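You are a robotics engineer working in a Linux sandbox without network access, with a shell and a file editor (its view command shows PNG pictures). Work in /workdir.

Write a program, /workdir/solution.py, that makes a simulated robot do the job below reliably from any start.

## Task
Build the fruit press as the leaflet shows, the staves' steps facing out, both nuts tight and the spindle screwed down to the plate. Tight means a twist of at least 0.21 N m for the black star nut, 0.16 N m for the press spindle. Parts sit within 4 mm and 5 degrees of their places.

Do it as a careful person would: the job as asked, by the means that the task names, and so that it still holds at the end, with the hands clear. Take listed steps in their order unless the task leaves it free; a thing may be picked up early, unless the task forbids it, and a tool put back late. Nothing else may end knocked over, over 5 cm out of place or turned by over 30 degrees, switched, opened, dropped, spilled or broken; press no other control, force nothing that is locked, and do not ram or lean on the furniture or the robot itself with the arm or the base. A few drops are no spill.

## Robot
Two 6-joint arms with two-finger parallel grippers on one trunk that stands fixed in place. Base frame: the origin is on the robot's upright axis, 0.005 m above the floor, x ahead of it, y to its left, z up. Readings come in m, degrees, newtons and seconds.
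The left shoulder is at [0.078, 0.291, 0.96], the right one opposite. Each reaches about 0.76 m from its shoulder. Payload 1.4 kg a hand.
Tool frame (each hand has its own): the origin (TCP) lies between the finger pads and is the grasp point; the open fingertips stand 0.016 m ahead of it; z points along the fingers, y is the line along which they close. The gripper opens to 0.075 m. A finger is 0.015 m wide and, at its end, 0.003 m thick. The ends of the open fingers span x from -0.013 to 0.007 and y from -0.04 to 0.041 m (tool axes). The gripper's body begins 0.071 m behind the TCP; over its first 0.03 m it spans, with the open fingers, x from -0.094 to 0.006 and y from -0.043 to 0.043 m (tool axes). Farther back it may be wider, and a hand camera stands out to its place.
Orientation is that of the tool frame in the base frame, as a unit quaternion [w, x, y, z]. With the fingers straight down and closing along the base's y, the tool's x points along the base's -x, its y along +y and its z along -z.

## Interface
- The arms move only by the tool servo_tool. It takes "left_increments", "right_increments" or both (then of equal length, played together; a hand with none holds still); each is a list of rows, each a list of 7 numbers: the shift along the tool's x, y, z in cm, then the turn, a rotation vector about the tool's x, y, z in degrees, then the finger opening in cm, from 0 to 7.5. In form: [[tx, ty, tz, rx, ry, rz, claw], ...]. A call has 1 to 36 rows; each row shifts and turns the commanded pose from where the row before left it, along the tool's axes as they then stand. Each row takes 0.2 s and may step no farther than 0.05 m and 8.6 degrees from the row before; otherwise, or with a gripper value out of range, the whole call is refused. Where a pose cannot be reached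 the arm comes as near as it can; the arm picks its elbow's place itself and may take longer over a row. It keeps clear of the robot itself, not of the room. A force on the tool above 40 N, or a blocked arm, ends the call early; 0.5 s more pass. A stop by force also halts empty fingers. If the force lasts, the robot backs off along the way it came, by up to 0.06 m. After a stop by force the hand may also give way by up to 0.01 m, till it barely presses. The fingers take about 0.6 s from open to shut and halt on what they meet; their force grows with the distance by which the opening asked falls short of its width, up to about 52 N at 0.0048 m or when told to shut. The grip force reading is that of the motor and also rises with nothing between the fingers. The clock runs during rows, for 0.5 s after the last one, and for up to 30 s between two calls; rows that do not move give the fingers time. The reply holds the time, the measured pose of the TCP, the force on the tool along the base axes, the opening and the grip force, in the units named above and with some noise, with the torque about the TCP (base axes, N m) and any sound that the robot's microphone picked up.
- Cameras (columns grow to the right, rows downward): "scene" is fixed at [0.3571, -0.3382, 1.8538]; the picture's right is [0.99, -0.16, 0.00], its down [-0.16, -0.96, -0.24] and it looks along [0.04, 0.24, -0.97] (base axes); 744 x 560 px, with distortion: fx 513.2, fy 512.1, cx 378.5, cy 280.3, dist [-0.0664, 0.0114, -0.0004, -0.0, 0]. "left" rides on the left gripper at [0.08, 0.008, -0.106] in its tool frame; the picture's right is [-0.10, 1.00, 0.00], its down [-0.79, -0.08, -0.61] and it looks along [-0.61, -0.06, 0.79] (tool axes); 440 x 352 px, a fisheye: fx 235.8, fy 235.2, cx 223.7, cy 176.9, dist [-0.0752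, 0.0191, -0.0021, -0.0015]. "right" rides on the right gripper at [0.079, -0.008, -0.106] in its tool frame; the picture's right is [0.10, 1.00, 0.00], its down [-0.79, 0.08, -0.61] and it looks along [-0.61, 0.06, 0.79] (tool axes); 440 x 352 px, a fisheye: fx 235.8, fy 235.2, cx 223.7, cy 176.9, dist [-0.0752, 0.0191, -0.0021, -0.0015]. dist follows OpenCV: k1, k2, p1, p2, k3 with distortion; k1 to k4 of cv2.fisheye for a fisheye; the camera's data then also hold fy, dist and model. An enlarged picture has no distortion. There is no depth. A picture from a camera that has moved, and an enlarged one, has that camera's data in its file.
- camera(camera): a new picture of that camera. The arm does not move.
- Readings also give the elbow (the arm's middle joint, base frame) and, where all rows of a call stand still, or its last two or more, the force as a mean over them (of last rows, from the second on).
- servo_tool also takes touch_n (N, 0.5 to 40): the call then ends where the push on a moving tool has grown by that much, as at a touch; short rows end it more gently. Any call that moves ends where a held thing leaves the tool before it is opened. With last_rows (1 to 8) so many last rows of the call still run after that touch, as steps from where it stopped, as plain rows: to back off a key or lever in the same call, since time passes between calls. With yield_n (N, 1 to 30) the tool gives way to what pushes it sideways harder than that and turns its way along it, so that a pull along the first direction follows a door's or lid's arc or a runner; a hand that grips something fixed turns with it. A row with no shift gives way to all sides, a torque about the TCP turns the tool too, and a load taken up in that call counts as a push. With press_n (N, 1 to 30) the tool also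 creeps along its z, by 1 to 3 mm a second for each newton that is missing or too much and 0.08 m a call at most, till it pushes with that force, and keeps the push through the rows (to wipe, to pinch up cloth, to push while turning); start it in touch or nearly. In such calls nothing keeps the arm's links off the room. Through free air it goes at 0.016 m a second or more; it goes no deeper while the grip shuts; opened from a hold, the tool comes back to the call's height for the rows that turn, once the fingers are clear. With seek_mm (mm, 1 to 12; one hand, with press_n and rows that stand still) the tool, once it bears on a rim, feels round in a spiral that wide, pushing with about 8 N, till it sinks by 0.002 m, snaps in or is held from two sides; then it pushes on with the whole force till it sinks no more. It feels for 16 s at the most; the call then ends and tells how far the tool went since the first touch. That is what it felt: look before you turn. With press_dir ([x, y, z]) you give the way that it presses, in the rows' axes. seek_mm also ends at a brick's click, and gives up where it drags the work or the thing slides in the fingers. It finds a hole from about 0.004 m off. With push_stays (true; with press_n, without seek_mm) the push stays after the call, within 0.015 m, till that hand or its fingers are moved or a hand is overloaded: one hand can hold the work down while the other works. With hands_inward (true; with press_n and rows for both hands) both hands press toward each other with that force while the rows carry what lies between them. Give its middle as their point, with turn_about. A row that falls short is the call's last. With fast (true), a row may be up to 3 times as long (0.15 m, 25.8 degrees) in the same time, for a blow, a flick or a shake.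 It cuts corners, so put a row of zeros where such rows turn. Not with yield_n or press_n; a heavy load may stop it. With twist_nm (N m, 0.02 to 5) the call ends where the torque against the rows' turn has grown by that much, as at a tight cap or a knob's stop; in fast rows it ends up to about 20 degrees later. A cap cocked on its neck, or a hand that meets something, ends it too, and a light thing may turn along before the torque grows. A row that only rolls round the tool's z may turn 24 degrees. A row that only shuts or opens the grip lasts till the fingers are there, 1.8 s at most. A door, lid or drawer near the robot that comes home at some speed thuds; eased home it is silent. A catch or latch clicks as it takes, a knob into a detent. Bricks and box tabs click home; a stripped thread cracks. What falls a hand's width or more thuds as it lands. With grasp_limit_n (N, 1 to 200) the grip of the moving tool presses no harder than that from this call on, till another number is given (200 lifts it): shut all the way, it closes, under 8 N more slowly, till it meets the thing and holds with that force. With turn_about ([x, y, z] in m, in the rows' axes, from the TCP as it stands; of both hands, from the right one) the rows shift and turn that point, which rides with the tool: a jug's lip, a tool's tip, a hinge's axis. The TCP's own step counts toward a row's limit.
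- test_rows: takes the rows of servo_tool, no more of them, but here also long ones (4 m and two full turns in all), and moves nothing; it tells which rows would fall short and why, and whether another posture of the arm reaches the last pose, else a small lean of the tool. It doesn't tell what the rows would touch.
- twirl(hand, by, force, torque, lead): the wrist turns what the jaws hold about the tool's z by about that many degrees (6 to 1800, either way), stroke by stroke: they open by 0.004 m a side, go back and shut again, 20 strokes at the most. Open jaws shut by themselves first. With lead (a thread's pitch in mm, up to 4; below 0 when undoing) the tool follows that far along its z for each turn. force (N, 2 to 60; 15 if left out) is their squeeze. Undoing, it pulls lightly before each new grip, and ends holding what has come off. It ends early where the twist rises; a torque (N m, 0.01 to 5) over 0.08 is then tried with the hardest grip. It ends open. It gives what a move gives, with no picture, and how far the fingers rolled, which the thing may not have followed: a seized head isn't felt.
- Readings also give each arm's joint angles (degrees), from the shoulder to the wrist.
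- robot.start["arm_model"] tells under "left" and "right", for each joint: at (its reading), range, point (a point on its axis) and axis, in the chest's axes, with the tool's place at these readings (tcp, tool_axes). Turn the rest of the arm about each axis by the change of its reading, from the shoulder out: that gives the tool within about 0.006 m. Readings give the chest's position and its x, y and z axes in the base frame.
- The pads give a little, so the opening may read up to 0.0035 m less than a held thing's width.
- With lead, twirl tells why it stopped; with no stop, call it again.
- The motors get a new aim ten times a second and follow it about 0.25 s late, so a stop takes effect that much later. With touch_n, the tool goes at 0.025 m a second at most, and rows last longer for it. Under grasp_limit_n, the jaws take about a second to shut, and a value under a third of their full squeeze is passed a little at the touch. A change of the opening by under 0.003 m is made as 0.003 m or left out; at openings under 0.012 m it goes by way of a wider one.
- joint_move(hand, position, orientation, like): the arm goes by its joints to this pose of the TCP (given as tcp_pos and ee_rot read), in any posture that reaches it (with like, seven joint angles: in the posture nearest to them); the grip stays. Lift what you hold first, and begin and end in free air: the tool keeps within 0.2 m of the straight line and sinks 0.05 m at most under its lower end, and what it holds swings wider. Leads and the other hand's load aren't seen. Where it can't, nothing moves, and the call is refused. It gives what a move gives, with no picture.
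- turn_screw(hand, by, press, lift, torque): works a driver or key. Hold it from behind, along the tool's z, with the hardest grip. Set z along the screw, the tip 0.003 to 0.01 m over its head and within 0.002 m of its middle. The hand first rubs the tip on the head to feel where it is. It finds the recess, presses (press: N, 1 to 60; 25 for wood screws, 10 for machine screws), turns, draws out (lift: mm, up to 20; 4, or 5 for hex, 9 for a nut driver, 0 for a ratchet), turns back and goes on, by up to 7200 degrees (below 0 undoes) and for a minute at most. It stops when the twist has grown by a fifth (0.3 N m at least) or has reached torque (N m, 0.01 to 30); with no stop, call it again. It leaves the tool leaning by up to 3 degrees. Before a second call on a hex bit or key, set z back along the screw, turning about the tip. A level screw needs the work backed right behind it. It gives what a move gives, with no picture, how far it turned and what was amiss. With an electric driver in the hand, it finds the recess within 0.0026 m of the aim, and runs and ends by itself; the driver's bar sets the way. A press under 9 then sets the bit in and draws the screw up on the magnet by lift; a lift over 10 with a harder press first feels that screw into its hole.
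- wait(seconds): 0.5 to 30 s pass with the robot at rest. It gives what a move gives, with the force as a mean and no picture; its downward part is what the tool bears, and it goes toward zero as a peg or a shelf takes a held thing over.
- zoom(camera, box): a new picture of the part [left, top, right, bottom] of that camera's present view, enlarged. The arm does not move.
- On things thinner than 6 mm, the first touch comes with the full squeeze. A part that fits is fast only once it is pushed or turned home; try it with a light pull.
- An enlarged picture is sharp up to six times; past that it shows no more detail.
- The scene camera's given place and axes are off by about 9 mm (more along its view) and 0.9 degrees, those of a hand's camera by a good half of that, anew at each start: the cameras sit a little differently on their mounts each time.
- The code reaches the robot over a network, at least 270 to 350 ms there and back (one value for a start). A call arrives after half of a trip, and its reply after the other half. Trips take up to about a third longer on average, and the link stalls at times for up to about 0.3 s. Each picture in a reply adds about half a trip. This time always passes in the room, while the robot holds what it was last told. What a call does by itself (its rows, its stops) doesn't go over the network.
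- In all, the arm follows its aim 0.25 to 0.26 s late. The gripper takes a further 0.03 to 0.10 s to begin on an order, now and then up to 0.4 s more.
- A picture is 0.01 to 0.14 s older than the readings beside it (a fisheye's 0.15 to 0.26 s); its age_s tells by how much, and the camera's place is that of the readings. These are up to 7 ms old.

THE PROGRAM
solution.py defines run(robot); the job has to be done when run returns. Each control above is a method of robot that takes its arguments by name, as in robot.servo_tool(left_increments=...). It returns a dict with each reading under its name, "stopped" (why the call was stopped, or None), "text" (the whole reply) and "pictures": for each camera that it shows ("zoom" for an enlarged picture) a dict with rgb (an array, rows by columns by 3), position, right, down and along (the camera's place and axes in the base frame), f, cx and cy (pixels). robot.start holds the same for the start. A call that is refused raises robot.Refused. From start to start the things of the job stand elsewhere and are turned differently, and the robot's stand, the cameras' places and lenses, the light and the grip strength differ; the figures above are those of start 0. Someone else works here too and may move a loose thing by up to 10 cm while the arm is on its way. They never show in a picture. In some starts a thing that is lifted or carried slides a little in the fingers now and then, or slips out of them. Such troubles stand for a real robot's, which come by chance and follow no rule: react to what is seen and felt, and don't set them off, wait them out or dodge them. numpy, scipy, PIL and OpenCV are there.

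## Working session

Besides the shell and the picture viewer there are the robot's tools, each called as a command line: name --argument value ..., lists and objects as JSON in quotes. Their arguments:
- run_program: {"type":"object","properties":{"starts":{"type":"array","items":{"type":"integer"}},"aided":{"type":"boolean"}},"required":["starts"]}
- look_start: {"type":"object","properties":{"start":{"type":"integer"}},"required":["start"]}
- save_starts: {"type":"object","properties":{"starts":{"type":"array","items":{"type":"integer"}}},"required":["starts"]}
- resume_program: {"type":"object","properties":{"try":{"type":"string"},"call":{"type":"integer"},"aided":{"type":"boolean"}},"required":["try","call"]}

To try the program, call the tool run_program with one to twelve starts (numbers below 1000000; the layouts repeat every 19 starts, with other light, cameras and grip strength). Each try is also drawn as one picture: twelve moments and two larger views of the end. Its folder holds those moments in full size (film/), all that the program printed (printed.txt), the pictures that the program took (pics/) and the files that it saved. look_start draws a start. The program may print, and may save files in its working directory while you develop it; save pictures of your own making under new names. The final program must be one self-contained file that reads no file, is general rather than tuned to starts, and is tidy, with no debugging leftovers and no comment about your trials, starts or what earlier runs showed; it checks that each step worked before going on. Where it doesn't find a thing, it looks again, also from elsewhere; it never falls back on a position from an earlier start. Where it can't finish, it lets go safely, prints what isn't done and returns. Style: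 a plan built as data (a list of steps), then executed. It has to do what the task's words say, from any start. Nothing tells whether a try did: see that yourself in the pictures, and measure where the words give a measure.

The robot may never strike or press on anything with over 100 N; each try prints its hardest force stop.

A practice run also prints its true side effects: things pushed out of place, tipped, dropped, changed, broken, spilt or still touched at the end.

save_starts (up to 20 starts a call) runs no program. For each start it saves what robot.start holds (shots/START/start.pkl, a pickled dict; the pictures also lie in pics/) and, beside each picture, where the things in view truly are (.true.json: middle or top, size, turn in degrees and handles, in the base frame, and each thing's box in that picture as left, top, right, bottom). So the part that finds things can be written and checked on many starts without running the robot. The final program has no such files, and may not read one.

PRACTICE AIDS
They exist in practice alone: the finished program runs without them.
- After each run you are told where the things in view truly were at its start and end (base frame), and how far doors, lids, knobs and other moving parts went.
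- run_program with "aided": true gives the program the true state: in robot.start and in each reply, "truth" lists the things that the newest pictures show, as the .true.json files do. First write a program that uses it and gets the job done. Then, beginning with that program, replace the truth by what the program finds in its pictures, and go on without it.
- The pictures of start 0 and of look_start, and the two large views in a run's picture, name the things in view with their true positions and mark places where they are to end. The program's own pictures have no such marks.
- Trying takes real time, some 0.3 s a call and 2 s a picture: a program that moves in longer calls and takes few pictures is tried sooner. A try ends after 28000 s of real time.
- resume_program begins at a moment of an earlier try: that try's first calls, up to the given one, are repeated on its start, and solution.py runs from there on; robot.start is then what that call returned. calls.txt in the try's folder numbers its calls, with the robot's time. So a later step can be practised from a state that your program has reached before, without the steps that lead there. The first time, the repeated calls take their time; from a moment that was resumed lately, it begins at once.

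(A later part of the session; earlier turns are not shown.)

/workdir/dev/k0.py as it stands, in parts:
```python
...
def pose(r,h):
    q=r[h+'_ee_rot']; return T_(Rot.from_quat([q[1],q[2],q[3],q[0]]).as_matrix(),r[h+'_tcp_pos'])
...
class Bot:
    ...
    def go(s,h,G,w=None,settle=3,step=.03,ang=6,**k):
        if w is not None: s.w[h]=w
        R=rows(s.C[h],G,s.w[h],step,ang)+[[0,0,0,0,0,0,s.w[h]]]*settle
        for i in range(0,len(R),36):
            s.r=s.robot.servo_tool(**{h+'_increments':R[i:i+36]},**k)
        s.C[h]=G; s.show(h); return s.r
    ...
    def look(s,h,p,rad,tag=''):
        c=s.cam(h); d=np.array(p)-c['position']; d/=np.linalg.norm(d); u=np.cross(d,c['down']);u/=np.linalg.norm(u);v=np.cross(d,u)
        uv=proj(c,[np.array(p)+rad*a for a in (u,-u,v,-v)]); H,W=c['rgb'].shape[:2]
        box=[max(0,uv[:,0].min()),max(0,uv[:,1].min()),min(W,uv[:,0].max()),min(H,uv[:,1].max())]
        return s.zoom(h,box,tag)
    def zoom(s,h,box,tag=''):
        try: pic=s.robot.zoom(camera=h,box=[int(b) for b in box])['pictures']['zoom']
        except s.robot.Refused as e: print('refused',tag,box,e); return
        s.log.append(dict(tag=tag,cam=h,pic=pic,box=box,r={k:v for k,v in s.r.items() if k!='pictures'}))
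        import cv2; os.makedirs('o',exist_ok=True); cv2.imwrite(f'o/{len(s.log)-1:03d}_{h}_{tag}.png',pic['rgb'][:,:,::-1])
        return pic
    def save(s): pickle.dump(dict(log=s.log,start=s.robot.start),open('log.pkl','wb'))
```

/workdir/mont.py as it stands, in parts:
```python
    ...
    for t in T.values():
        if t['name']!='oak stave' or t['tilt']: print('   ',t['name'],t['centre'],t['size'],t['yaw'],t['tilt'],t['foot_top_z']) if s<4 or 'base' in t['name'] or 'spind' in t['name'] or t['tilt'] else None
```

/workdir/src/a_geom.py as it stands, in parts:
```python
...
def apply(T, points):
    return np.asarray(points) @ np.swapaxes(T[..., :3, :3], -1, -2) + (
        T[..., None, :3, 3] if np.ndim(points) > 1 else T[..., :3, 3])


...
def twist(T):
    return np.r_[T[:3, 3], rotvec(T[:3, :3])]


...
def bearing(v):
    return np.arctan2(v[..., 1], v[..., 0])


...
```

View /workdir/v/a.png

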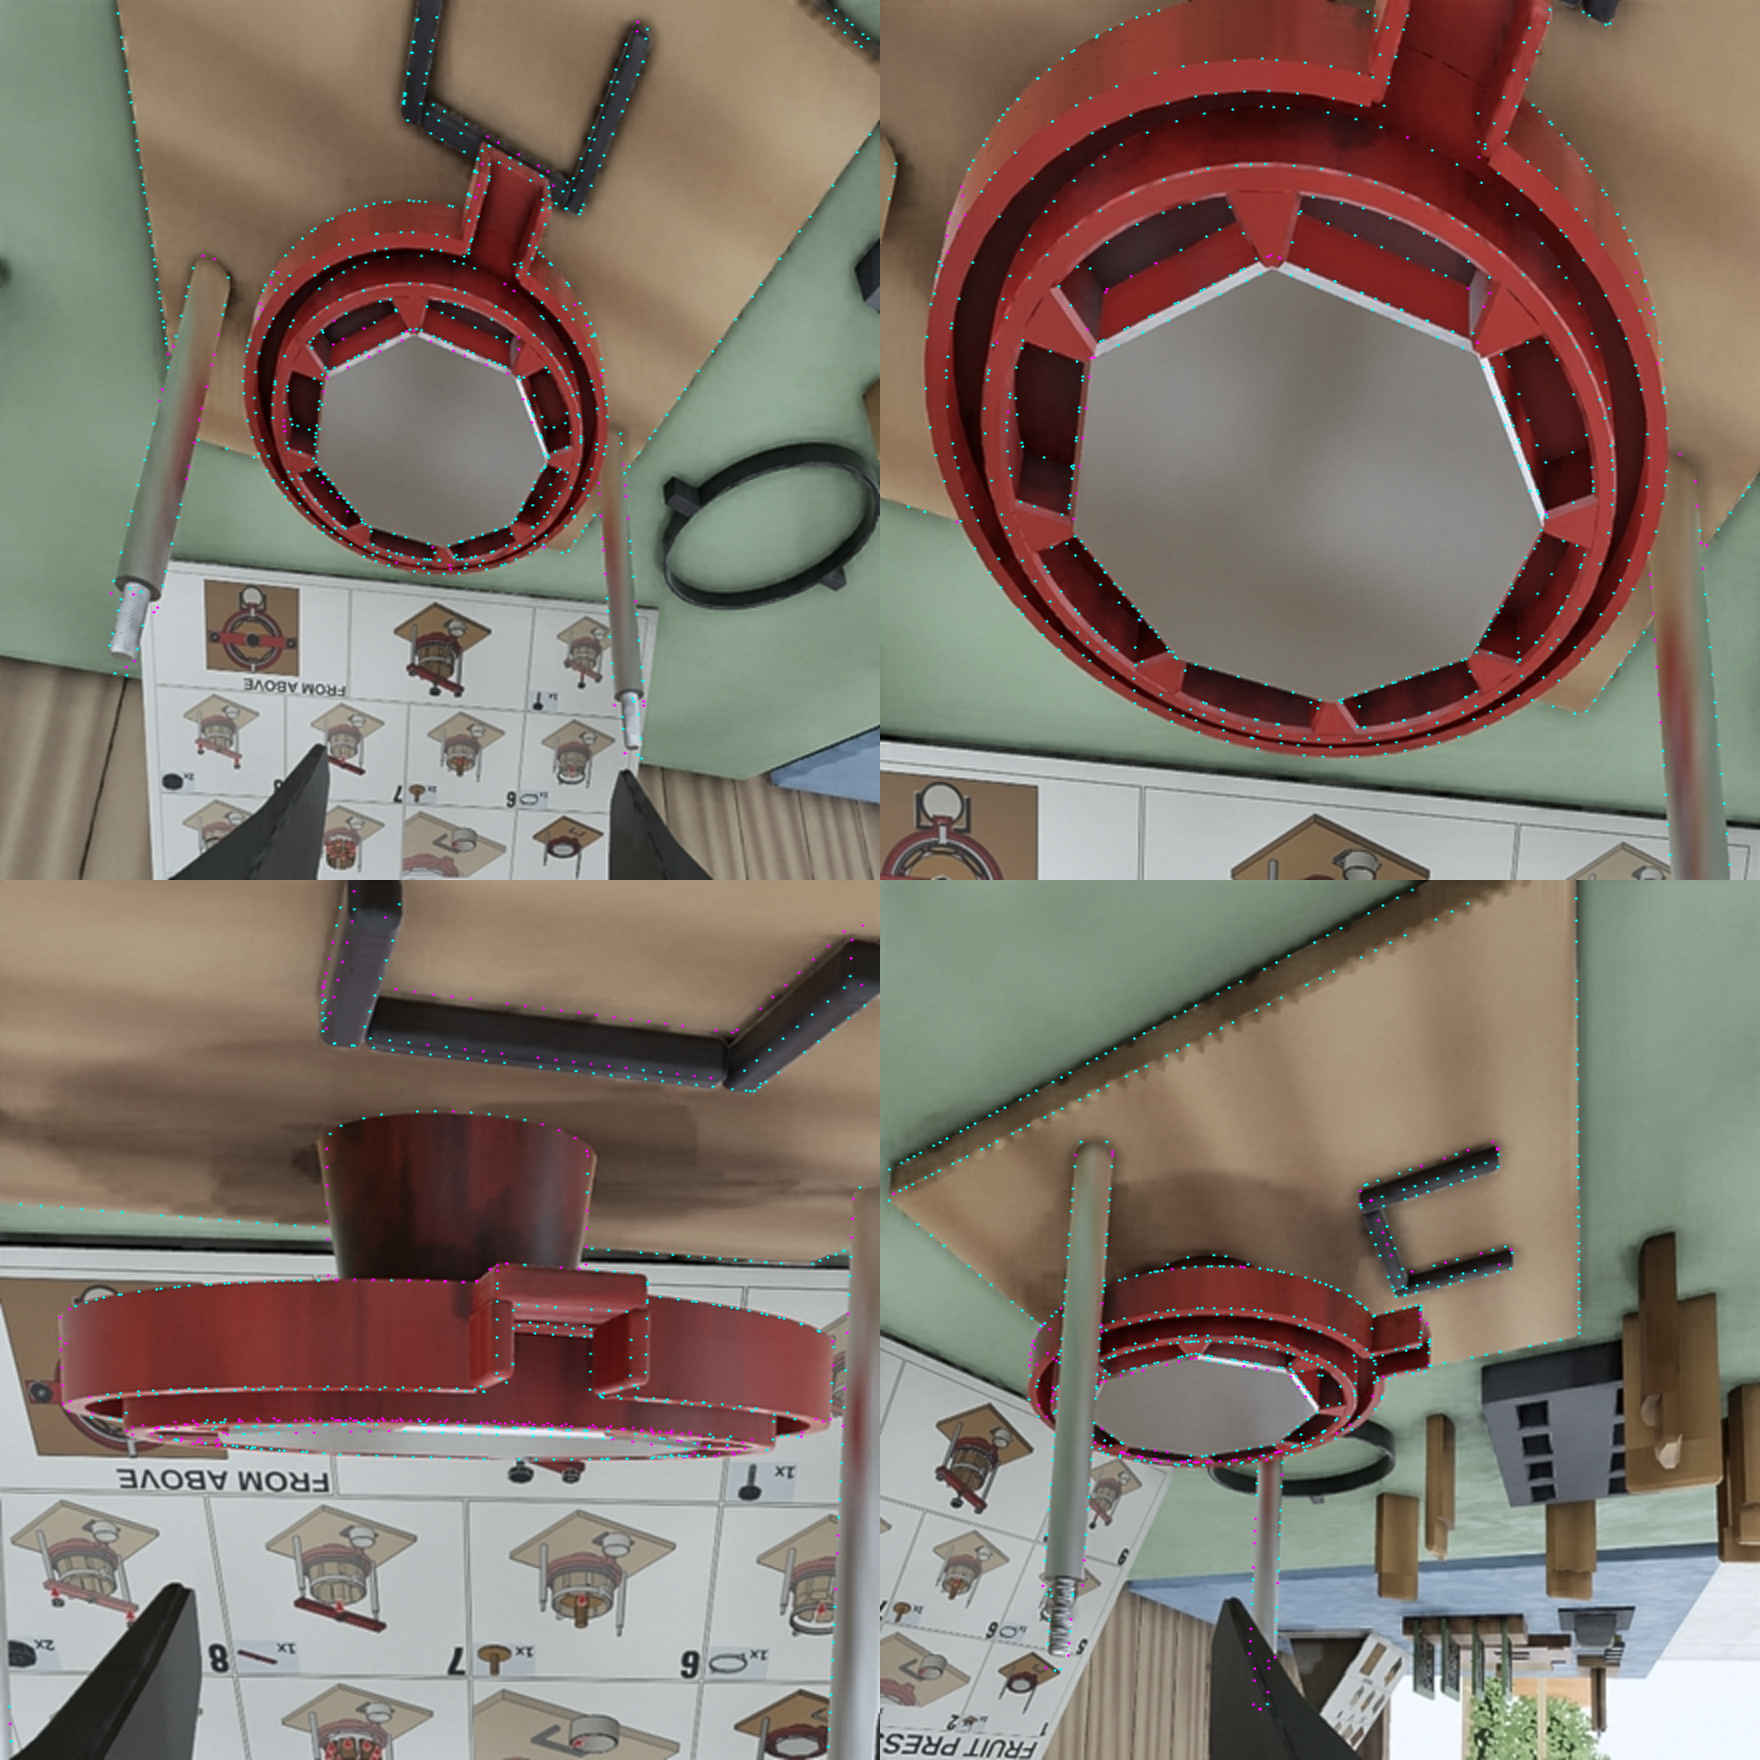

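```bash
cd /workdir; python3 - <<'E'
import pickle,numpy as np
n=np.linalg.norm
for s in (0,1,2,30):
    d=pickle.load(open(f'shots/{s}/start.pkl','rb'))
    for h in ('left','right'):
        m=d['arm_model'][h];p=np.array(m['point']);ax=np.array(m['axis']);at=np.radians(m['at'])
        W=p[5]+ax[5]*((p[4]-p[5])@ax[5]);R=np.array(m['tool_axes'])
        u=p[3]-p[1];f=p[4]-p[3];hd=np.cross(ax[1],[0,0,1])
        c=d['pictures'][h]
        print(s,h,p[0],np.round([(p[1]-p[0])@hd,n(u),n(f),np.degrees(np.arctan2(u@hd,u[2])-at[1]),np.degrees(np.arctan2(f@hd,f[2])-at[1]-at[3]),n(W-p[4])],4),np.round(R@(m['tcp']-W),4),d['chest position'],np.round(R@(c['position']-d[h+'_tcp_pos']),4),c['f'],c['model'],c['rgb'].shape)
E
```

```text
0 left [ 0.06    0.3    -0.0409] [ 2.00000e-02  2.64000e-01  2.52200e-01  4.90000e-03 -1.37635e+01
  7.40000e-02] [ 0.0439 -0.      0.1663] [-0.0, -0.0001, 0.9601] [ 0.0787  0.0093 -0.1072] 235.8 fisheye (352, 440, 3)
0 right [ 0.06   -0.3    -0.0409] [ 2.00000e-02  2.64000e-01  2.52300e-01  2.10000e-03 -1.37562e+01
  7.40000e-02] [0.044  0.     0.1663] [-0.0, -0.0001, 0.9601] [ 0.0791 -0.0081 -0.1074] 235.8 fisheye (352, 440, 3)
1 left [ 0.06    0.3    -0.0409] [ 2.00000e-02  2.64000e-01  2.52200e-01  1.27000e-02 -1.37699e+01
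  7.40000e-02] [4.390e-02 1.000e-04 1.664e-01] [0.0001, -0.0, 0.96] [ 0.0784  0.0091 -0.1071] 235.8 fisheye (352, 440, 3)
1 right [ 0.06   -0.3    -0.0409] [  0.02     0.264    0.2523  -0.0164 -13.7633   0.0741] [ 0.0441 -0.      0.1663] [0.0001, -0.0, 0.96] [ 0.079  -0.0082 -0.1074] 235.8 fisheye (352, 440, 3)
2 left [ 0.06    0.3    -0.0409] [  0.02     0.264    0.2522   0.0183 -13.7712   0.074 ] [0.044  0.     0.1663] [-0.0002, 0.0, 0.9601] [ 0.0787  0.0093 -0.1073] 235.8 fisheye (352, 440, 3)
2 right [ 0.06   -0.3    -0.0409] [ 2.00000e-02  2.64000e-01  2.52200e-01 -5.50000e-03 -1.37595e+01
  7.41000e-02] [4.400e-02 1.000e-04 1.663e-01] [-0.0002, 0.0, 0.9601] [ 0.0792 -0.0082 -0.1075] 235.8 fisheye (352, 440, 3)
30 left [ 0.06    0.3    -0.0409] [ 1.99000e-02  2.64000e-01  2.52300e-01  1.13000e-02 -1.37457e+01
  7.39000e-02] [0.044  0.     0.1663] [-0.0002, 0.0, 0.9599] [ 0.0784  0.0091 -0.1067] 235.8 fisheye (352, 440, 3)
30 right [ 0.06   -0.3    -0.0409] [ 2.00000e-02  2.64000e-01  2.52300e-01 -7.90000e-03 -1.37637e+01
  7.40000e-02] [ 4.400e-02 -1.000e-04  1.663e-01] [-0.0002, 0.0, 0.9599] [ 0.0791 -0.0085 -0.1076] 235.8 fisheye (352, 440, 3)
```

```bash
cd /workdir; cat > src/d_kin.py <<'E'


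# ---------------------------------------------------------------- kinematics

SHOULDER = {"left": np.array([0.06, 0.3, 0.96]), "right": np.array([0.06, -0.3, 0.96])}
MIRROR = {"left": np.array([-1, 1, 1, 1, -1, -1]), "right": np.ones(6)}
READING_ZERO = np.array([0, 0, 0, 0, 90, 0]) * DEG
JOINT_RANGE = np.array([[-148, -88, 2, -88, -88, -118], [173, 118, 175, 88, 88, 118]]) * DEG
OFFSET, UPPER, FORE, FORE_BEND, WRIST = 0.02, 0.264, 0.25225, 13.76 * DEG, 0.074
TCP = np.array([0.044, 0, 0.1663])


def axis_turn(axis, angle):
    R = np.zeros(np.shape(angle) + (3, 3))
    i, j = (axis + 1) % 3, (axis + 2) % 3
    R[..., axis, axis] = 1
    R[..., i, i] = R[..., j, j] = np.cos(angle)
    R[..., j, i] = np.sin(angle)
    R[..., i, j] = -R[..., j, i]
    return R


def poses(place, R):
    T = np.zeros(np.broadcast_shapes(np.shape(place)[:-1], R.shape[:-2]) + (4, 4))
    T[..., :3, :3], T[..., :3, 3], T[..., 3, 3] = R, place, 1
    return T


def tool_axes(heading, lean, roll=0.0):
    """Fingers down, swung up by `lean` toward `heading`, then rolled about themselves."""
    return axis_turn(2, heading) @ axis_turn(1, np.pi - np.asarray(lean)) @ axis_turn(2, roll)


def skeleton(hand, q):
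    """The tool's pose, and a point on each joint's axis with that axis."""
    yaw, shoulder, elbow, pitch, swing, roll = np.moveaxis(q, -1, 0)
    R0 = axis_turn(2, yaw)
    R3 = R0 @ axis_turn(1, shoulder + elbow + pitch)
    R5 = R3 @ axis_turn(0, swing) @ axis_turn(2, roll)
    p1 = SHOULDER[hand] + OFFSET * R0[..., 0]
    p2 = p1 + UPPER * (R0 @ axis_turn(1, shoulder))[..., 2]
    p3 = p2 + FORE * (R0 @ axis_turn(1, shoulder + elbow - FORE_BEND))[..., 2]
    p4 = p3 + WRIST * R3[..., 2]
    points = np.stack([p1 - OFFSET * R0[..., 0], p1, p2, p3, p4, p4], -2)
    axes = np.stack([R0[..., 2], R0[..., 1], R0[..., 1], R0[..., 1], R3[..., 0], R5[..., 2]], -2)
    return poses(p4 + R5 @ TCP, R5), points, axes


def forward(hand, q):
    return skeleton(hand, q)[0]


def jacobian(hand, q):
    T, points, axes = skeleton(hand, q)
    return np.c_[np.cross(axes, T[:3, 3] - points), axes].T


def inverse(hand, T):
    """Joint angles for tool poses, and the reach that is left over (m; below 0 when out of reach)."""
    R = T[..., :3, :3]
    centre = T[..., :3, 3] - R @ TCP - SHOULDER[hand]
    yaw = bearing(centre)
    R = axis_turn(2, -yaw) @ R
    total = np.arctan2(R[..., 0, 2], R[..., 2, 2]) % (2 * np.pi)
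    swing = -np.arcsin(np.clip(R[..., 1, 2], -1, 1))
    roll = np.arctan2(R[..., 1, 0], R[..., 1, 1])
    out = norm(centre[..., :2], axis=-1) - OFFSET - WRIST * np.sin(total)
    up = centre[..., 2] - WRIST * np.cos(total)
    span = np.hypot(out, up)
    bend = np.arccos(np.clip((span ** 2 - UPPER ** 2 - FORE ** 2) / (2 * UPPER * FORE), -1, 1))
    shoulder = np.arctan2(out, up) - np.arctan2(FORE * np.sin(bend), UPPER + FORE * np.cos(bend))
    elbow = bend + FORE_BEND
    return np.stack([yaw, shoulder, elbow, total - shoulder - elbow, swing, roll], -1), UPPER + FORE - span


def read_pose(reading, hand):
    w, x, y, z = reading[hand + "_ee_rot"]
    return pose(reading[hand + "_tcp_pos"], Rotation.from_quat([x, y, z, w]).as_matrix())


def read_joints(reading, hand):
    return (np.delete(reading[hand + "_joint angles"], 2) * DEG - READING_ZERO) * MIRROR[hand]
E
cat > solution.py <<'E'
import sys; sys.path.insert(0,'/workdir/dev')
import k0
exec(open('/workdir/dev/lib.py').read())
def run(robot):
    b=k0.Bot(robot); rng=np.random.default_rng(1)
    t=[t for t in robot.start['truth'] if 'base' in t['name']][0]
    B=pose([*t['centre'][:2],t['foot_top_z'][0]],[0,0,t['yaw']*DEG])@pose([0,.03,0]); ctr=apply(B,[0,-.01,.06])
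    park={'left':np.array([60,-20,115,60,0,0])*DEG,'right':np.array([-60,-20,115,60,0,0])*DEG}
    def goq(h,q,w=7.5):
        q0=inverse(h,b.C[h])[0]; n=int(np.abs(q-q0).max()/(3*DEG))+1
        Ts=forward(h,q0+(q-q0)*np.linspace(0,1,n+1)[:,None])
        R=[[*map(float,twist(inv(A)@Bq)*[100,100,100,1/DEG,1/DEG,1/DEG]),w] for A,Bq in zip(Ts,Ts[1:])]+[[0]*6+[w]]*6
        for i in range(0,len(R),36): b.r=robot.servo_tool(**{h+'_increments':R[i:i+36]},fast=True)
        b.C[h]=Ts[-1]
        print(h,np.round(np.sign(q-q0)),np.round((read_joints(b.r,h)-q)/DEG,2),b.r['stopped'])
        b.r['cmd']=q;b.r['from']=q0
    for h in HANDS:
        print(np.round((inverse(h,read_pose(b.r,h))[0]-read_joints(b.r,h))/DEG,2))
        goq(h,park[h])
    b.zoom('scene',[0,0,744,560],'all')
    b.look('scene',ctr,.16,'base')
    b.look('scene',apply(B,[0,0,.12]),.11,'base')
    for t in robot.start['truth']:
        if 'base' not in t['name']: b.look('scene',t['centre'],max(t['size'])*.55+.03,t['name'].replace(' ','_'))
    for h in HANDS:
        k=0
        while k<18:
            p=np.array([rng.uniform(.3,.62),rng.uniform(-.3,.3),rng.uniform(1.0,1.1)])
            T=pose(p,tool_axes(bearing(ctr-p)+rng.uniform(-1,1),rng.uniform(0,1.),rng.uniform(-1.2,1.2)*(k%2)))
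            q,left=inverse(h,T)
            if left<.01 or (q<JOINT_RANGE[0]+.1).any() or (q>JOINT_RANGE[1]-.1).any() or abs(q[4])>1 or abs(q[0])>1: continue
            l=apply(inv(T@b.mount[h]),ctr)
            if l[2]<.15 or abs(l[0]/l[2])>.6 or not -.55<l[1]/l[2]<-.15: continue
            q0=inverse(h,b.C[h])[0]
            if forward(h,q0+(q-q0)*np.linspace(0,1,9)[1:,None])[:,2,3].min()<.99: continue
            k+=1; goq(h,q)
            b.look(h,ctr,.15,'cal')
            if k%6==0:
                for s in (-1,1):
                    tip=apply(B,[s*.102,0,.19]); l=apply(inv(T@b.mount[h]),tip)
                    if abs(l[0]/l[2])<.9 and abs(l[1]/l[2])<.6: b.look(h,tip,.04,'tip')
        goq(h,inverse(h,pose([.42,SHOULDER[h][1],1.03],tool_axes(0,.9)))[0])
        for w in (7.5,4,1.5,0):
            goq(h,inverse(h,b.C[h])[0],w)
            b.zoom(h,[70,100,370,300],'fing')
            b.look(h,apply(read_pose(b.r,h),[0,0,0.]),.022+w*.004,'fing')
        goq(h,park[h])
    b.save()
E
```

```text
(no output)
```

run_program --starts '[0,20,3,14]' --aided true

```text
start 0: the program ran to its end; ended at 315 s after 136 calls; force stops 0; side effects: none; picture: runs/009_start0/film.png
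truly, at the start (base frame, m): fruit press base middle [0.561, -0.039, 0.839], turned -84.0 degrees; white juice cup middle [0.406, -0.288, 0.752], turned 168.0 degrees; oak stave middle [0.403, 0.362, 0.783], turned 146.0 degrees; oak stave middle [0.39, 0.087, 0.783], turned 12.0 degrees; oak stave middle [0.331, 0.073, 0.783], turned -130.0 degrees; oak stave middle [0.322, 0.203, 0.783], turned 155.0 degrees; oak stave middle [0.534, 0.353, 0.783], turned -41.0 degrees; oak stave middle [0.493, 0.198, 0.783], turned 101.0 degrees; oak stave middle [0.403, 0.036, 0.783], turned -81.0 degrees; oak stave middle [0.317, 0.252, 0.783], turned 161.0 degrees; wide black hoop middle [0.594, 0.218, 0.743], turned -90.0 degrees; narrow steel hoop middle [0.665, -0.31, 0.743], turned -81.0 degrees; oak pressing plate middle [0.509, -0.286, 0.783], turned 98.0 degrees; red crossbar middle [0.592, -0.483, 0.746], turned 177.0 degrees; black star nut middle [0.381, -0.16, 0.743], turned -113.0 degrees; black star nut middle [0.374, -0.089, 0.743], turned 11.0 degrees
truly, at the end (base frame, m): fruit press base middle [0.561, -0.039, 0.839], turned -84.0 degrees; white juice cup middle [0.406, -0.288, 0.752], turned 168.0 degrees; oak stave middle [0.403, 0.362, 0.783], turned 146.0 degrees; oak stave middle [0.39, 0.087, 0.783], turned 12.0 degrees; oak stave middle [0.331, 0.073, 0.783], turned -130.0 degrees; oak stave middle [0.322, 0.203, 0.783], turned 155.0 degrees; oak stave middle [0.534, 0.353, 0.783], turned -41.0 degrees; oak stave middle [0.493, 0.198, 0.783], turned 101.0 degrees; oak stave middle [0.403, 0.036, 0.783], turned -81.0 degrees; oak stave middle [0.317, 0.252, 0.783], turned 161.0 degrees; wide black hoop middle [0.594, 0.218, 0.743], turned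 -90.0 degrees; narrow steel hoop middle [0.665, -0.31, 0.743], turned -81.0 degrees; oak pressing plate middle [0.509, -0.286, 0.783], turned 98.0 degrees; red crossbar middle [0.592, -0.483, 0.746], turned 177.0 degrees; black star nut middle [0.381, -0.16, 0.743], turned -113.0 degrees; black star nut middle [0.374, -0.089, 0.743], turned 11.0 degrees
7 -1.08 -0.64] None
left [-1.  1. -1.  1. -1. -1.] [ 0.31 -1.16  1.01 -1.39  1.26  1.03] None
left [ 1. -1.  1. -1.  1.  1.] [-0.52  1.29 -0.58 -1.63 -1.32 -0.97] None
left [-1.  1. -1.  1. -1. -1.] [ 0.37 -1.3   1.57 -1.7  -0.95  0.42] None
left [-1.  1. -1.  1. -1. -1.] [ 0.36 -1.35  1.45 -1.56  1.23  0.99] None
left [ 1. -1.  1. -1.  1.  1.] [-0.3   0.98 -0.7   1.09 -1.   -0.4 ] None
left [0. 0. 0. 0. 0. 0.] [-0.3   0.98 -0.7   1.09 -1.   -0.4 ] None
left [0. 0. 0. 0. 0. 0.] [-0.2   0.98 -0.7   1.09 -0.8  -0.3 ] None
left [0. 0. 0. 0. 0. 0.] [-0.2   0.98 -0.7   1.09 -0.9  -0.3 ] None
left [0. 0. 0. 0. 0. 0.] [-0.2   0.98 -0.7   1.09 -0.9  -0.3 ] None
left [ 1. -1. -1.  1.  0.  0.] [-0.8  1.   1.6 -2.  -1.2 -0.9] None
right [ 1.  1. -1.  1.  1.  1.] [-0.05 -1.13  1.66 -1.41 -0.84 -0.63] None
right [-1. -1.  1. -1. -1.  1.] [ 0.68  0.87 -0.79  1.08  1.38 -0.57] None
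right [ 1. -1.  1. -1.  1. -1.] [-0.37  0.69 -0.93  1.29 -1.07  0.84] None
right [ 1.  1. -1.  1. -1.  1.] [-0.32 -1.34  1.23 -1.    0.76 -0.81] None
right [-1. -1.  1. -1. -1. -1.] [ 0.17  0.87 -0.72  1.15  1.15  0.64] None
right [ 1.  1. -1.  1.  1.  1.] [-0.19 -1.4   1.48 -1.23 -1.06 -0.89] None
right [-1. -1.  1. -1. -1. -1.] [ 0.19  1.7  -0.91  1.14  1.13  0.53] None
right [ 1.  1. -1.  1.  1. -1.] [-0.51 -1.05  0.93 -0.82 -0.14  0.53] None
right [-1. -1.  1. -1. -1.  1.] [ 0.1   1.14 -1.13  1.41  1.24 -1.11] None
right [ 1.  1. -1.  1.  1.  1.] [-0.25 -1.39  1.97 -1.44 -1.08 -0.72] None
right [-1. -1. -1.  1. -1.  1.] [ 0.26  1.31  1.17 -0.85  1.24 -0.96] None
right [-1. -1.  1. -1. -1. -1.] [ 0.29  1.41 -0.81  1.11  1.35  0.89] None
right [ 1.  1.  1. -1. -1.  1.] [-0.44  0.93 -1.14  1.42  1.33 -1.04] None
right [ 1.  1. -1.  1.  1.  1.] [-0.39 -1.38  1.78 -1.52 -1.01 -0.99] None
right [ 1. -1.  1. -1.  1.  1.] [-0.25  0.12 -0.63  1.   -1.06 -0.72] None
right [-1. -1.  1. -1. -1. -1.] [ 0.24  1.05 -1.26  1.28  1.17  0.68] None
right [ 1.  1. -1.  1.  1.  1.] [-0.51 -1.3   1.77 -1.34 -1.28 -1.24] None
right [-1. -1.  1. -1.  1. -1.] [-0.08  1.1  -0.74  1.09 -1.4   0.78] None
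right [-1. -1.  1. -1. -1.  1.] [ 0.1   1.08 -1.2   1.29  0.8  -1.3 ] None
right [0. 0. 0. 0. 0. 0.] [ 0.1   1.08 -1.2   1.29  0.8  -1.3 ] None
right [0. 0. 0. 0. 0. 0.] [ 0.1   1.08 -1.2   1.29  0.8  -0.9 ] None
right [0. 0. 0. 0. 0. 0.] [ 0.1   1.08 -1.2   1.29  0.8  -0.9 ] None
right [0. 0. 0. 0. 0. 0.] [ 0.1   1.08 -1.2   1.29  0.8  -0.9 ] None
right [-1. -1. -1.  1.  0.  0.] [ 0.3  1.1  1.1 -1.2  0.9  0.1] None

start 20: the program ran to its end; ended at 322 s after 138 calls; force stops 0; side effects: none; picture: runs/009_start20/film.png
truly, at the start (base frame, m): fruit press base middle [0.547, -0.051, 0.848], turned -85.0 degrees; white juice cup middle [0.368, -0.086, 0.761], turned -85.0 degrees; oak stave middle [0.688, 0.298, 0.792], turned -6.0 degrees; oak stave middle [0.345, 0.388, 0.792], turned -171.0 degrees; oak stave middle [0.531, 0.34, 0.792], turned 165.0 degrees; oak stave middle [0.342, 0.354, 0.792], turned -172.0 degrees; oak stave middle [0.286, 0.285, 0.792], turned 18.0 degrees; oak stave middle [0.403, 0.364, 0.792], turned -62.0 degrees; oak stave middle [0.308, 0.18, 0.792], turned 85.0 degrees; oak stave middle [0.469, 0.132, 0.792], turned -31.0 degrees; wide black hoop middle [0.598, 0.181, 0.752], turned 3.0 degrees; narrow steel hoop middle [0.628, -0.299, 0.752], turned -85.0 degrees; oak pressing plate middle [0.416, -0.284, 0.792], turned -97.0 degrees; red crossbar middle [0.321, -0.271, 0.755], turned -86.0 degrees; black star nut middle [0.382, 0.054, 0.752], turned 78.0 degrees; black star nut middle [0.381, -0.004, 0.752], turned -92.0 degrees
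truly, at the end (base frame, m): fruit press base middle [0.547, -0.051, 0.848], turned -85.0 degrees; white juice cup middle [0.368, -0.086, 0.761], turned -85.0 degrees; oak stave middle [0.688, 0.298, 0.792], turned -6.0 degrees; oak stave middle [0.345, 0.388, 0.792], turned -171.0 degrees; oak stave middle [0.531, 0.34, 0.792], turned 165.0 degrees; oak stave middle [0.342, 0.354, 0.792], turned -172.0 degrees; oak stave middle [0.286, 0.285, 0.792], turned 18.0 degrees; oak stave middle [0.403, 0.364, 0.792], turned -62.0 degrees; oak stave middle [0.308, 0.18, 0.792], turned 85.0 degrees; oak stave middle [0.469, 0.132, 0.792], turned -31.0 degrees; wide black hoop middle [0.598, 0.181, 0.752], turned 3.0 degrees; narrow steel hoop middle [0.628, -0.299, 0.752], turned -85.0 degrees; oak pressing plate middle [0.416, -0.284, 0.792], turned -97.0 degrees; red crossbar middle [0.321, -0.271, 0.755], turned -86.0 degrees; black star nut middle [0.382, 0.054, 0.752], turned 78.0 degrees; black star nut middle [0.381, -0.004, 0.752], turned -92.0 degrees
6  1.01 -0.74] None
left [-1.  1. -1.  1.  1. -1.] [ 0.25 -1.13  0.84 -0.8   0.75  0.74] None
left [-1. -1.  1. -1. -1. -1.] [ 0.15 -1.06 -0.94  1.38  1.33  0.75] None
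left [ 1. -1.  1. -1.  1.  1.] [-0.44  1.41 -1.38  2.04 -1.41 -1.1 ] None
left [ 1. -1. -1.  1.  1.  1.] [-0.36  1.11  1.43 -1.14 -1.24 -0.97] None
left [ 1. -1.  1. -1. -1. -1.] [-0.3   1.08 -1.3   1.59  1.1   0.9 ] None
left [0. 0. 0. 0. 0. 0.] [-0.3   1.08 -1.3   1.59  1.1   0.9 ] None
left [0. 0. 0. 0. 0. 0.] [-0.3   1.08 -1.3   1.69  1.    0.6 ] None
left [0. 0. 0. 0. 0. 0.] [-0.2   0.88 -1.2   1.49  1.1   0.6 ] None
left [0. 0. 0. 0. 0. 0.] [-0.    0.88 -1.2   1.59  1.1   0.6 ] None
left [ 1. -1. -1.  1.  0.  0.] [-0.1  0.8  0.8 -0.6 -1.2 -0.5] None
right [ 1.  1. -1.  1.  1.  1.] [-0.09 -1.01 -0.22 -0.17 -0.19 -0.46] None
right [-1. -1.  1. -1. -1. -1.] [ 0.64  1.11 -0.63  1.24  0.94  0.65] None
right [ 1.  1. -1.  1.  1.  1.] [-0.48 -0.95  0.57 -0.97 -0.76 -0.63] None
right [ 1.  1. -1.  1.  1.  1.] [-0.16 -1.92  0.62 -0.8  -1.19 -0.79] None
right [-1. -1.  1. -1. -1. -1.] [ 0.14  1.76 -0.95  1.3   0.94  0.47] None
right [ 1.  1. -1.  1.  1. -1.] [-0.39 -1.41  1.75 -1.57 -0.92  0.55] None
right [-1. -1.  1. -1. -1.  1.] [ 0.64  1.47 -1.14  1.46  1.09 -0.66] None
right [ 1.  1. -1.  1.  1.  1.] [-0.36 -0.67  0.63 -0.82 -1.02 -0.61] None
right [-1. -1. -1.  1. -1.  1.] [ 0.33  1.92  0.84 -1.12  0.59 -0.86] None
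right [-1. -1.  1. -1. -1. -1.] [ 0.57  1.89 -1.25  1.51  0.85  0.53] None
right [ 1.  1.  1. -1. -1.  1.] [-0.39  1.33 -1.32  2.14  1.12 -0.73] None
right [ 1.  1. -1.  1.  1.  1.] [-0.35 -0.98  1.05 -1.19 -0.7  -0.61] None
right [ 1. -1.  1. -1.  1.  1.] [-0.34 -0.46 -1.46  1.85 -0.95 -0.62] None
right [-1. -1.  1. -1. -1. -1.] [ 0.55  1.35 -1.07  1.39  1.09  0.67] None
right [ 1.  1. -1.  1.  1.  1.] [-0.24 -0.86  1.12 -1.16 -0.82 -0.63] None
right [-1. -1.  1. -1.  1. -1.] [ 0.15  1.43 -1.22  1.65 -0.94  0.8 ] None
right [ 1.  1. -1.  1.  1.  1.] [-0.41 -1.25  1.19 -1.21 -0.92 -0.89] None
right [-1. -1.  1. -1. -1.  1.] [ 0.48  1.89 -1.43  1.61  0.5  -0.49] None
right [-1. -1.  1. -1. -1. -1.] [ 0.2   1.68 -1.5   1.69  0.5   0.6 ] None
right [0. 0. 0. 0. 0. 0.] [ 0.2   1.68 -1.5   1.69  0.5   0.6 ] None
right [0. 0. 0. 0. 0. 0.] [ 0.2   1.68 -1.5   1.59  0.6   0.5 ] None
right [0. 0. 0. 0. 0. 0.] [ 0.2   1.68 -1.5   1.59  0.6   0.5 ] None
right [0. 0. 0. 0. 0. 0.] [ 0.2   1.68 -1.5   1.59  0.5   0.5 ] None
right [-1. -1. -1.  1.  0.  0.] [ 0.8  1.1  0.9 -1.   0.8  0.2] None

start 3: the program ran to its end; ended at 307 s after 136 calls; force stops 0; side effects: none; picture: runs/009_start3/film.png
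truly, at the start (base frame, m): fruit press base middle [0.586, -0.2, 0.845], turned -98.0 degrees; white juice cup middle [0.343, -0.27, 0.759], turned 26.0 degrees; oak stave middle [0.363, -0.005, 0.789], turned -43.0 degrees; oak stave middle [0.56, 0.225, 0.789], turned 168.0 degrees; oak stave middle [0.361, 0.112, 0.789], turned -120.0 degrees; oak stave middle [0.401, 0.233, 0.789], turned -90.0 degrees; oak stave middle [0.519, 0.127, 0.789], turned 128.0 degrees; oak stave middle [0.345, 0.056, 0.789], turned -161.0 degrees; oak stave middle [0.497, 0.221, 0.789], turned 82.0 degrees; oak stave middle [0.509, 0.025, 0.789], turned 103.0 degrees; wide black hoop middle [0.625, 0.067, 0.75], turned -88.0 degrees; narrow steel hoop middle [0.61, -0.55, 0.75], turned -173.0 degrees; oak pressing plate middle [0.447, -0.413, 0.79], turned -85.0 degrees; red crossbar middle [0.347, -0.506, 0.753], turned -92.0 degrees; black star nut middle [0.396, -0.062, 0.75], turned -52.0 degrees; black star nut middle [0.364, -0.142, 0.75], turned 116.0 degrees
truly, at the end (base frame, m): fruit press base middle [0.586, -0.2, 0.845], turned -98.0 degrees; white juice cup middle [0.343, -0.27, 0.759], turned 26.0 degrees; oak stave middle [0.363, -0.005, 0.789], turned -43.0 degrees; oak stave middle [0.56, 0.225, 0.789], turned 168.0 degrees; oak stave middle [0.361, 0.112, 0.789], turned -120.0 degrees; oak stave middle [0.401, 0.233, 0.789], turned -90.0 degrees; oak stave middle [0.519, 0.127, 0.789], turned 128.0 degrees; oak stave middle [0.345, 0.056, 0.789], turned -161.0 degrees; oak stave middle [0.497, 0.221, 0.789], turned 82.0 degrees; oak stave middle [0.509, 0.025, 0.789], turned 103.0 degrees; wide black hoop middle [0.625, 0.067, 0.75], turned -88.0 degrees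; narrow steel hoop middle [0.61, -0.55, 0.75], turned -173.0 degrees; oak pressing plate middle [0.447, -0.413, 0.79], turned -85.0 degrees; red crossbar middle [0.347, -0.506, 0.753], turned -92.0 degrees; black star nut middle [0.396, -0.062, 0.75], turned -52.0 degrees; black star nut middle [0.364, -0.142, 0.75], turned 116.0 degrees
2 -1.24  1.02 -0.63] None
left [ 1.  1. -1.  1.  1.  1.] [-0.35 -1.21  1.08 -0.95 -1.34 -0.98] None
left [-1.  1.  1. -1. -1. -1.] [ 0.26 -1.49 -0.48  0.97  0.64  0.62] None
left [-1. -1.  1. -1. -1.  1.] [ 0.36  1.29 -0.96  1.16  0.72 -0.9 ] None
left [-1.  1. -1.  1. -1. -1.] [ 0.45 -1.72  2.16 -1.7   1.13  0.91] None
left [ 1. -1.  1. -1.  1.  1.] [-0.5   0.88 -1.    1.09 -1.   -0.8 ] None
left [0. 0. 0. 0. 0. 0.] [-0.5   0.88 -0.9   1.09 -1.   -0.8 ] None
left [0. 0. 0. 0. 0. 0.] [-0.5   0.88 -0.6   0.79 -1.   -0.8 ] None
left [0. 0. 0. 0. 0. 0.] [-0.5   0.88 -0.7   0.79 -1.   -0.8 ] None
left [0. 0. 0. 0. 0. 0.] [-0.5   0.88 -0.7   0.89 -1.1  -0.8 ] None
left [ 1. -1. -1.  1.  0.  0.] [-0.4  0.6  1.7 -1.4 -0.8  0.3] None
right [ 1.  1. -1.  1.  1.  1.] [-0.42 -0.89  1.22 -1.24 -0.8  -0.66] None
right [1. 1. 1. 1. 1. 1.] [-0.58 -1.04 -0.7  -1.36 -1.08 -0.98] None
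right [ 1. -1.  1. -1. -1. -1.] [-0.53  0.74 -1.11  1.48  0.8   0.58] None
right [ 1.  1. -1.  1.  1. -1.] [-0.42 -1.33  1.26 -1.09 -1.12  0.52] None
right [-1. -1.  1. -1.  1.  1.] [ 0.55  1.37 -1.09  1.26 -0.96 -0.81] None
right [ 1. -1.  1. -1.  1. -1.] [-0.6   1.14 -1.1   1.64 -1.09  0.82] None
right [-1.  1. -1.  1. -1.  1.] [ 0.48 -0.78  1.19 -1.18  0.87 -0.98] None
right [ 1.  1. -1. -1. -1. -1.] [-0.72 -1.26  1.15 -0.58  0.8   0.56] None
right [-1. -1.  1. -1.  1.  1.] [ 0.43  1.66 -0.96  1.41 -1.24 -0.96] None
right [ 1.  1. -1.  1. -1.  1.] [-0.64 -1.15  0.97 -0.96  0.82 -0.85] None
right [ 1.  1. -1. -1.  1. -1.] [-0.69 -1.02  0.64  1.52 -1.13  0.62] None
right [ 1. -1.  1. -1. -1. -1.] [-0.69  0.91 -0.68  1.16  0.8   0.61] None
right [ 1.  1. -1.  1.  1.  1.] [-0.73 -1.3   1.08 -1.17 -0.99 -0.86] None
right [ 1.  1. -1.  1.  1. -1.] [-0.65 -1.26  0.99 -1.06 -1.05  0.16] None
right [ 1. -1.  1.  1.  1.  1.] [-0.75  1.75 -0.93  0.06 -1.17 -0.9 ] None
right [-1. -1.  1. -1. -1. -1.] [ 0.26  1.41 -0.94  1.28  0.69  0.6 ] None
right [ 1.  1. -1.  1.  1.  1.] [-0.54 -1.75  1.53 -1.61 -1.23 -1.01] None
right [-1. -1.  1. -1. -1. -1.] [ 0.3   1.09 -1.03  1.2   0.78  0.52] None
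right [-1.  1.  1. -1. -1. -1.] [ 0.2  -0.82 -1.2   1.69  0.6   0.6 ] None
right [0. 0. 0. 0. 0. 0.] [ 0.2  -0.82 -1.2   1.69  0.6   0.6 ] None
right [0. 0. 0. 0. 0. 0.] [ 0.2  -0.82 -0.8   1.19  0.6   0.6 ] None
right [0. 0. 0. 0. 0. 0.] [ 0.3  -0.82 -0.8   1.19  0.7   0.6 ] None
right [0. 0. 0. 0. 0. 0.] [ 0.3  -0.82 -0.8   1.09  0.7   0.6 ] None
right [-1. -1. -1.  1.  0.  0.] [ 0.8  1.4  0.9 -1.   0.2 -0.5] None

start 14: the program ran to its end; ended at 331 s after 137 calls; force stops 0; side effects: none; picture: runs/009_start14/film.png
truly, at the start (base frame, m): fruit press base middle [0.618, -0.067, 0.84], turned -89.0 degrees; white juice cup middle [0.451, -0.161, 0.754], turned 172.0 degrees; oak stave middle [0.546, 0.226, 0.784], turned -84.0 degrees; oak stave middle [0.404, 0.364, 0.784], turned -154.0 degrees; oak stave middle [0.431, -0.012, 0.784], turned -171.0 degrees; oak stave middle [0.387, 0.284, 0.784], turned -3.0 degrees; oak stave middle [0.541, 0.394, 0.784], turned 71.0 degrees; oak stave middle [0.49, 0.236, 0.792], turned -89.0 degrees; oak stave middle [0.548, 0.343, 0.784], turned 135.0 degrees; oak stave middle [0.461, 0.03, 0.784], turned -155.0 degrees; wide black hoop middle [0.675, 0.185, 0.745], turned -87.0 degrees; narrow steel hoop middle [0.673, -0.311, 0.745], turned 108.0 degrees; oak pressing plate middle [0.508, -0.28, 0.785], turned -95.0 degrees; red crossbar middle [0.395, -0.451, 0.748], turned 77.0 degrees; black star nut middle [0.385, 0.072, 0.745], turned 152.0 degrees; black star nut middle [0.411, -0.076, 0.745], turned -110.0 degrees
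truly, at the end (base frame, m): fruit press base middle [0.618, -0.067, 0.84], turned -89.0 degrees; white juice cup middle [0.451, -0.161, 0.754], turned 172.0 degrees; oak stave middle [0.546, 0.226, 0.784], turned -84.0 degrees; oak stave middle [0.404, 0.364, 0.784], turned -154.0 degrees; oak stave middle [0.431, -0.012, 0.784], turned -171.0 degrees; oak stave middle [0.387, 0.284, 0.784], turned -3.0 degrees; oak stave middle [0.541, 0.394, 0.784], turned 71.0 degrees; oak stave middle [0.49, 0.236, 0.792], turned -89.0 degrees; oak stave middle [0.548, 0.343, 0.784], turned 135.0 degrees; oak stave middle [0.461, 0.03, 0.784], turned -155.0 degrees; wide black hoop middle [0.675, 0.185, 0.745], turned -87.0 degrees; narrow steel hoop middle [0.673, -0.311, 0.745], turned 108.0 degrees; oak pressing plate middle [0.508, -0.28, 0.785], turned -95.0 degrees; red crossbar middle [0.395, -0.451, 0.748], turned 77.0 degrees; black star nut middle [0.385, 0.072, 0.745], turned 152.0 degrees; black star nut middle [0.411, -0.076, 0.745], turned -110.0 degrees
   1.78  1.48  1.06] None
left [ 1.  1. -1.  1.  1.  1.] [-0.54 -0.91  0.73 -0.8  -1.19 -0.86] None
left [ 1.  1. -1.  1.  1. -1.] [-0.49 -1.19  1.25 -1.   -0.96  0.85] None
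left [-1. -1. -1. -1. -1. -1.] [0.31 0.23 0.39 2.07 0.91 0.48] None
left [ 1.  1. -1.  1.  1.  1.] [-0.43 -1.2   0.94 -0.88 -0.74 -0.77] None
left [ 1. -1.  1. -1.  1. -1.] [-0.7   1.28 -1.    1.19 -1.    0.6 ] None
left [0. 0. 0. 0. 0. 0.] [-0.7   1.28 -1.    1.19 -1.    0.6 ] None
left [0. 0. 0. 0. 0. 0.] [-0.5   1.28 -1.    1.19 -0.7   0.4 ] None
left [0. 0. 0. 0. 0. 0.] [-0.4   1.28 -1.    1.19 -0.6   0.4 ] None
left [0. 0. 0. 0. 0. 0.] [-0.4   1.28 -1.    1.19 -0.6   0.4 ] None
left [ 1. -1. -1.  1.  0.  0.] [-0.6  1.   1.1 -1.2 -0.9  0.3] None
right [ 1.  1. -1.  1. -1. -1.] [-0.1  -0.89  0.96 -0.82  1.45  1.07] None
right [ 1. -1.  1. -1.  1.  1.] [-0.48  0.83 -0.97  1.34  0.09 -0.81] None
right [ 1.  1. -1.  1.  1.  1.] [-0.39 -1.21  1.57 -1.22 -1.3  -0.92] None
right [-1. -1.  1.  1. -1. -1.] [ 0.93  0.65 -1.02 -1.22  1.56  0.97] None
right [ 1.  1. -1.  1.  1.  1.] [-0.44 -0.91  0.68 -0.8  -1.46 -1.07] None
right [-1. -1.  1.  1. -1. -1.] [ 0.4   1.92 -0.99 -0.98  1.15  0.98] None
right [-1. -1.  1. -1.  1.  1.] [ 0.54  1.29 -1.09  1.35 -1.22 -0.92] None
right [ 1. -1.  1. -1.  1. -1.] [-0.15  0.86 -1.03  1.21 -0.86  0.99] None
right [-1.  1. -1.  1. -1.  1.] [ 0.09 -1.52  1.8  -1.59  1.2  -0.81] None
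right [-1. -1.  1. -1. -1. -1.] [ 0.12  1.36 -1.2   1.38  0.95  0.64] None
right [ 1.  1. -1.  1.  1.  1.] [-0.2  -1.36  1.65 -1.65 -1.2  -0.65] None
right [-1. -1.  1. -1. -1. -1.] [ 0.67  1.4  -0.95  1.33  1.46  1.12] None
right [ 1.  1. -1.  1. -1. -1.] [-0.44 -1.54  1.44 -1.12  1.08  0.9 ] None
right [-1. -1.  1. -1.  1. -1.] [ 0.47  0.75 -1.18  1.46 -1.21  0.96] None
right [-1.  1.  1. -1. -1.  1.] [ 0.72 -0.49 -0.99  1.3   1.3  -0.57] None
right [ 1.  1. -1.  1.  1.  1.] [-0.28 -0.99  0.35 -0.57 -1.37 -1.01] None
right [-1. -1. -1.  1. -1.  1.] [ 0.69  1.74  0.58 -0.66  1.22 -0.63] None
right [-1. -1.  1. -1. -1. -1.] [ 0.52  1.38 -1.09  1.6   1.01  0.95] None
right [-1. -1.  1. -1.  1.  1.] [ 0.8   0.88 -0.8   1.19 -0.9  -0.6 ] None
right [0. 0. 0. 0. 0. 0.] [ 0.8   0.88 -0.8   1.19 -0.9  -0.6 ] None
right [0. 0. 0. 0. 0. 0.] [ 0.7   0.88 -0.8   1.29 -0.9  -0.4 ] None
right [0. 0. 0. 0. 0. 0.] [ 0.7   0.88 -0.7   1.19 -0.9  -0.4 ] None
right [0. 0. 0. 0. 0. 0.] [ 0.7   0.88 -0.6   1.19 -0.9  -0.4 ] None
right [-1. -1. -1.  1.  0.  0.] [ 0.3  0.8  1.2 -0.9 -0.4 -0.6] None
```

```bash
cd /workdir; ls -l --time-style=full-iso runs/*/log.pkl; head -24 runs/*_start20/printed.txt
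```

```text
-rw-r--r-- 1 agent agent 56877806 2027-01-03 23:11:00.131476658 +0000 runs/007_start0/log.pkl
-rw-r--r-- 1 agent agent  4620994 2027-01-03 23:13:06.979482008 +0000 runs/008_start0/log.pkl
-rw-r--r-- 1 agent agent 62264900 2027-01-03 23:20:23.319500412 +0000 runs/009_start0/log.pkl
-rw-r--r-- 1 agent agent 61683204 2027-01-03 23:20:33.579500845 +0000 runs/009_start14/log.pkl
-rw-r--r-- 1 agent agent 62265000 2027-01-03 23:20:27.127500573 +0000 runs/009_start20/log.pkl
-rw-r--r-- 1 agent agent 62264687 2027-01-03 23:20:15.819500096 +0000 runs/009_start3/log.pkl
[-0.03 -0.02  0.04 -0.1   0.06 -0.03]
left [ 1. -1.  1. -1. -1.  1.] [-0.2  0.7 -1.2  1.5 -1.1 -0.4] None
[ 0.04 -0.04  0.    0.03  0.04  0.  ]
right [-1. -1.  1. -1. -1. -1.] [ 0.7  1.2 -1.2  1.6  0.7  1.1] None
left [-1.  1. -1. -1. -1. -1.] [ 0.07 -0.68  1.05  1.5   0.9   0.4 ] None
left [ 1.  1. -1.  1.  1. -1.] [-0.43 -0.86  1.04 -1.05 -1.01  0.65] None
left [ 1.  1. -1. -1.  1.  1.] [-0.44 -1.24  1.48  1.31 -1.26 -0.96] None
left [ 1. -1.  1. -1.  1.  1.] [-0.65  0.81 -1.13  1.57 -1.47 -0.98] None
left [-1.  1. -1.  1. -1. -1.] [ 0.39 -1.38  1.51 -1.31  1.21  1.06] None
left [ 1. -1.  1. -1.  1.  1.] [-0.56  1.58 -1.16  1.33 -1.42 -0.74] None
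left [-1.  1. -1. -1. -1.  1.] [ 0.38 -0.64  0.7   1.56  1.19 -0.77] None
left [-1.  1. -1.  1. -1. -1.] [ 0.48 -0.98  0.9  -1.12  1.43  1.02] None
left [ 1. -1. -1.  1.  1.  1.] [-0.15  1.57  1.14 -1.09 -1.14 -0.94] None
left [1. 1. 1. 1. 1. 1.] [-0.16 -0.8  -1.19 -0.72 -1.1  -0.65] None
left [-1. -1.  1. -1. -1. -1.] [ 0.38  1.48 -1.11  1.5   1.17  0.99] None
left [ 1.  1. -1.  1.  1.  1.] [-0.27 -1.28  1.47 -1.37 -0.98 -0.8 ] None
left [ 1.  1. -1.  1.  1. -1.] [-0.21 -1.03  1.11 -1.04 -1.32  0.86] None
left [-1. -1.  1.  1. -1.  1.] [ 0.1   1.29 -0.83 -1.16  1.01 -0.74] None
left [-1.  1. -1.  1.  1. -1.] [ 0.25 -1.13  0.84 -0.8   0.75  0.74] None
left [-1. -1.  1. -1. -1. -1.] [ 0.15 -1.06 -0.94  1.38  1.33  0.75] None
left [ 1. -1.  1. -1.  1.  1.] [-0.44  1.41 -1.38  2.04 -1.41 -1.1 ] None
left [ 1. -1. -1.  1.  1.  1.] [-0.36  1.11  1.43 -1.14 -1.24 -0.97] None
left [ 1. -1.  1. -1. -1. -1.] [-0.3   1.08 -1.3   1.59  1.1   0.9 ] None
left [0. 0. 0. 0. 0. 0.] [-0.3   1.08 -1.3   1.59  1.1   0.9 ] None
```

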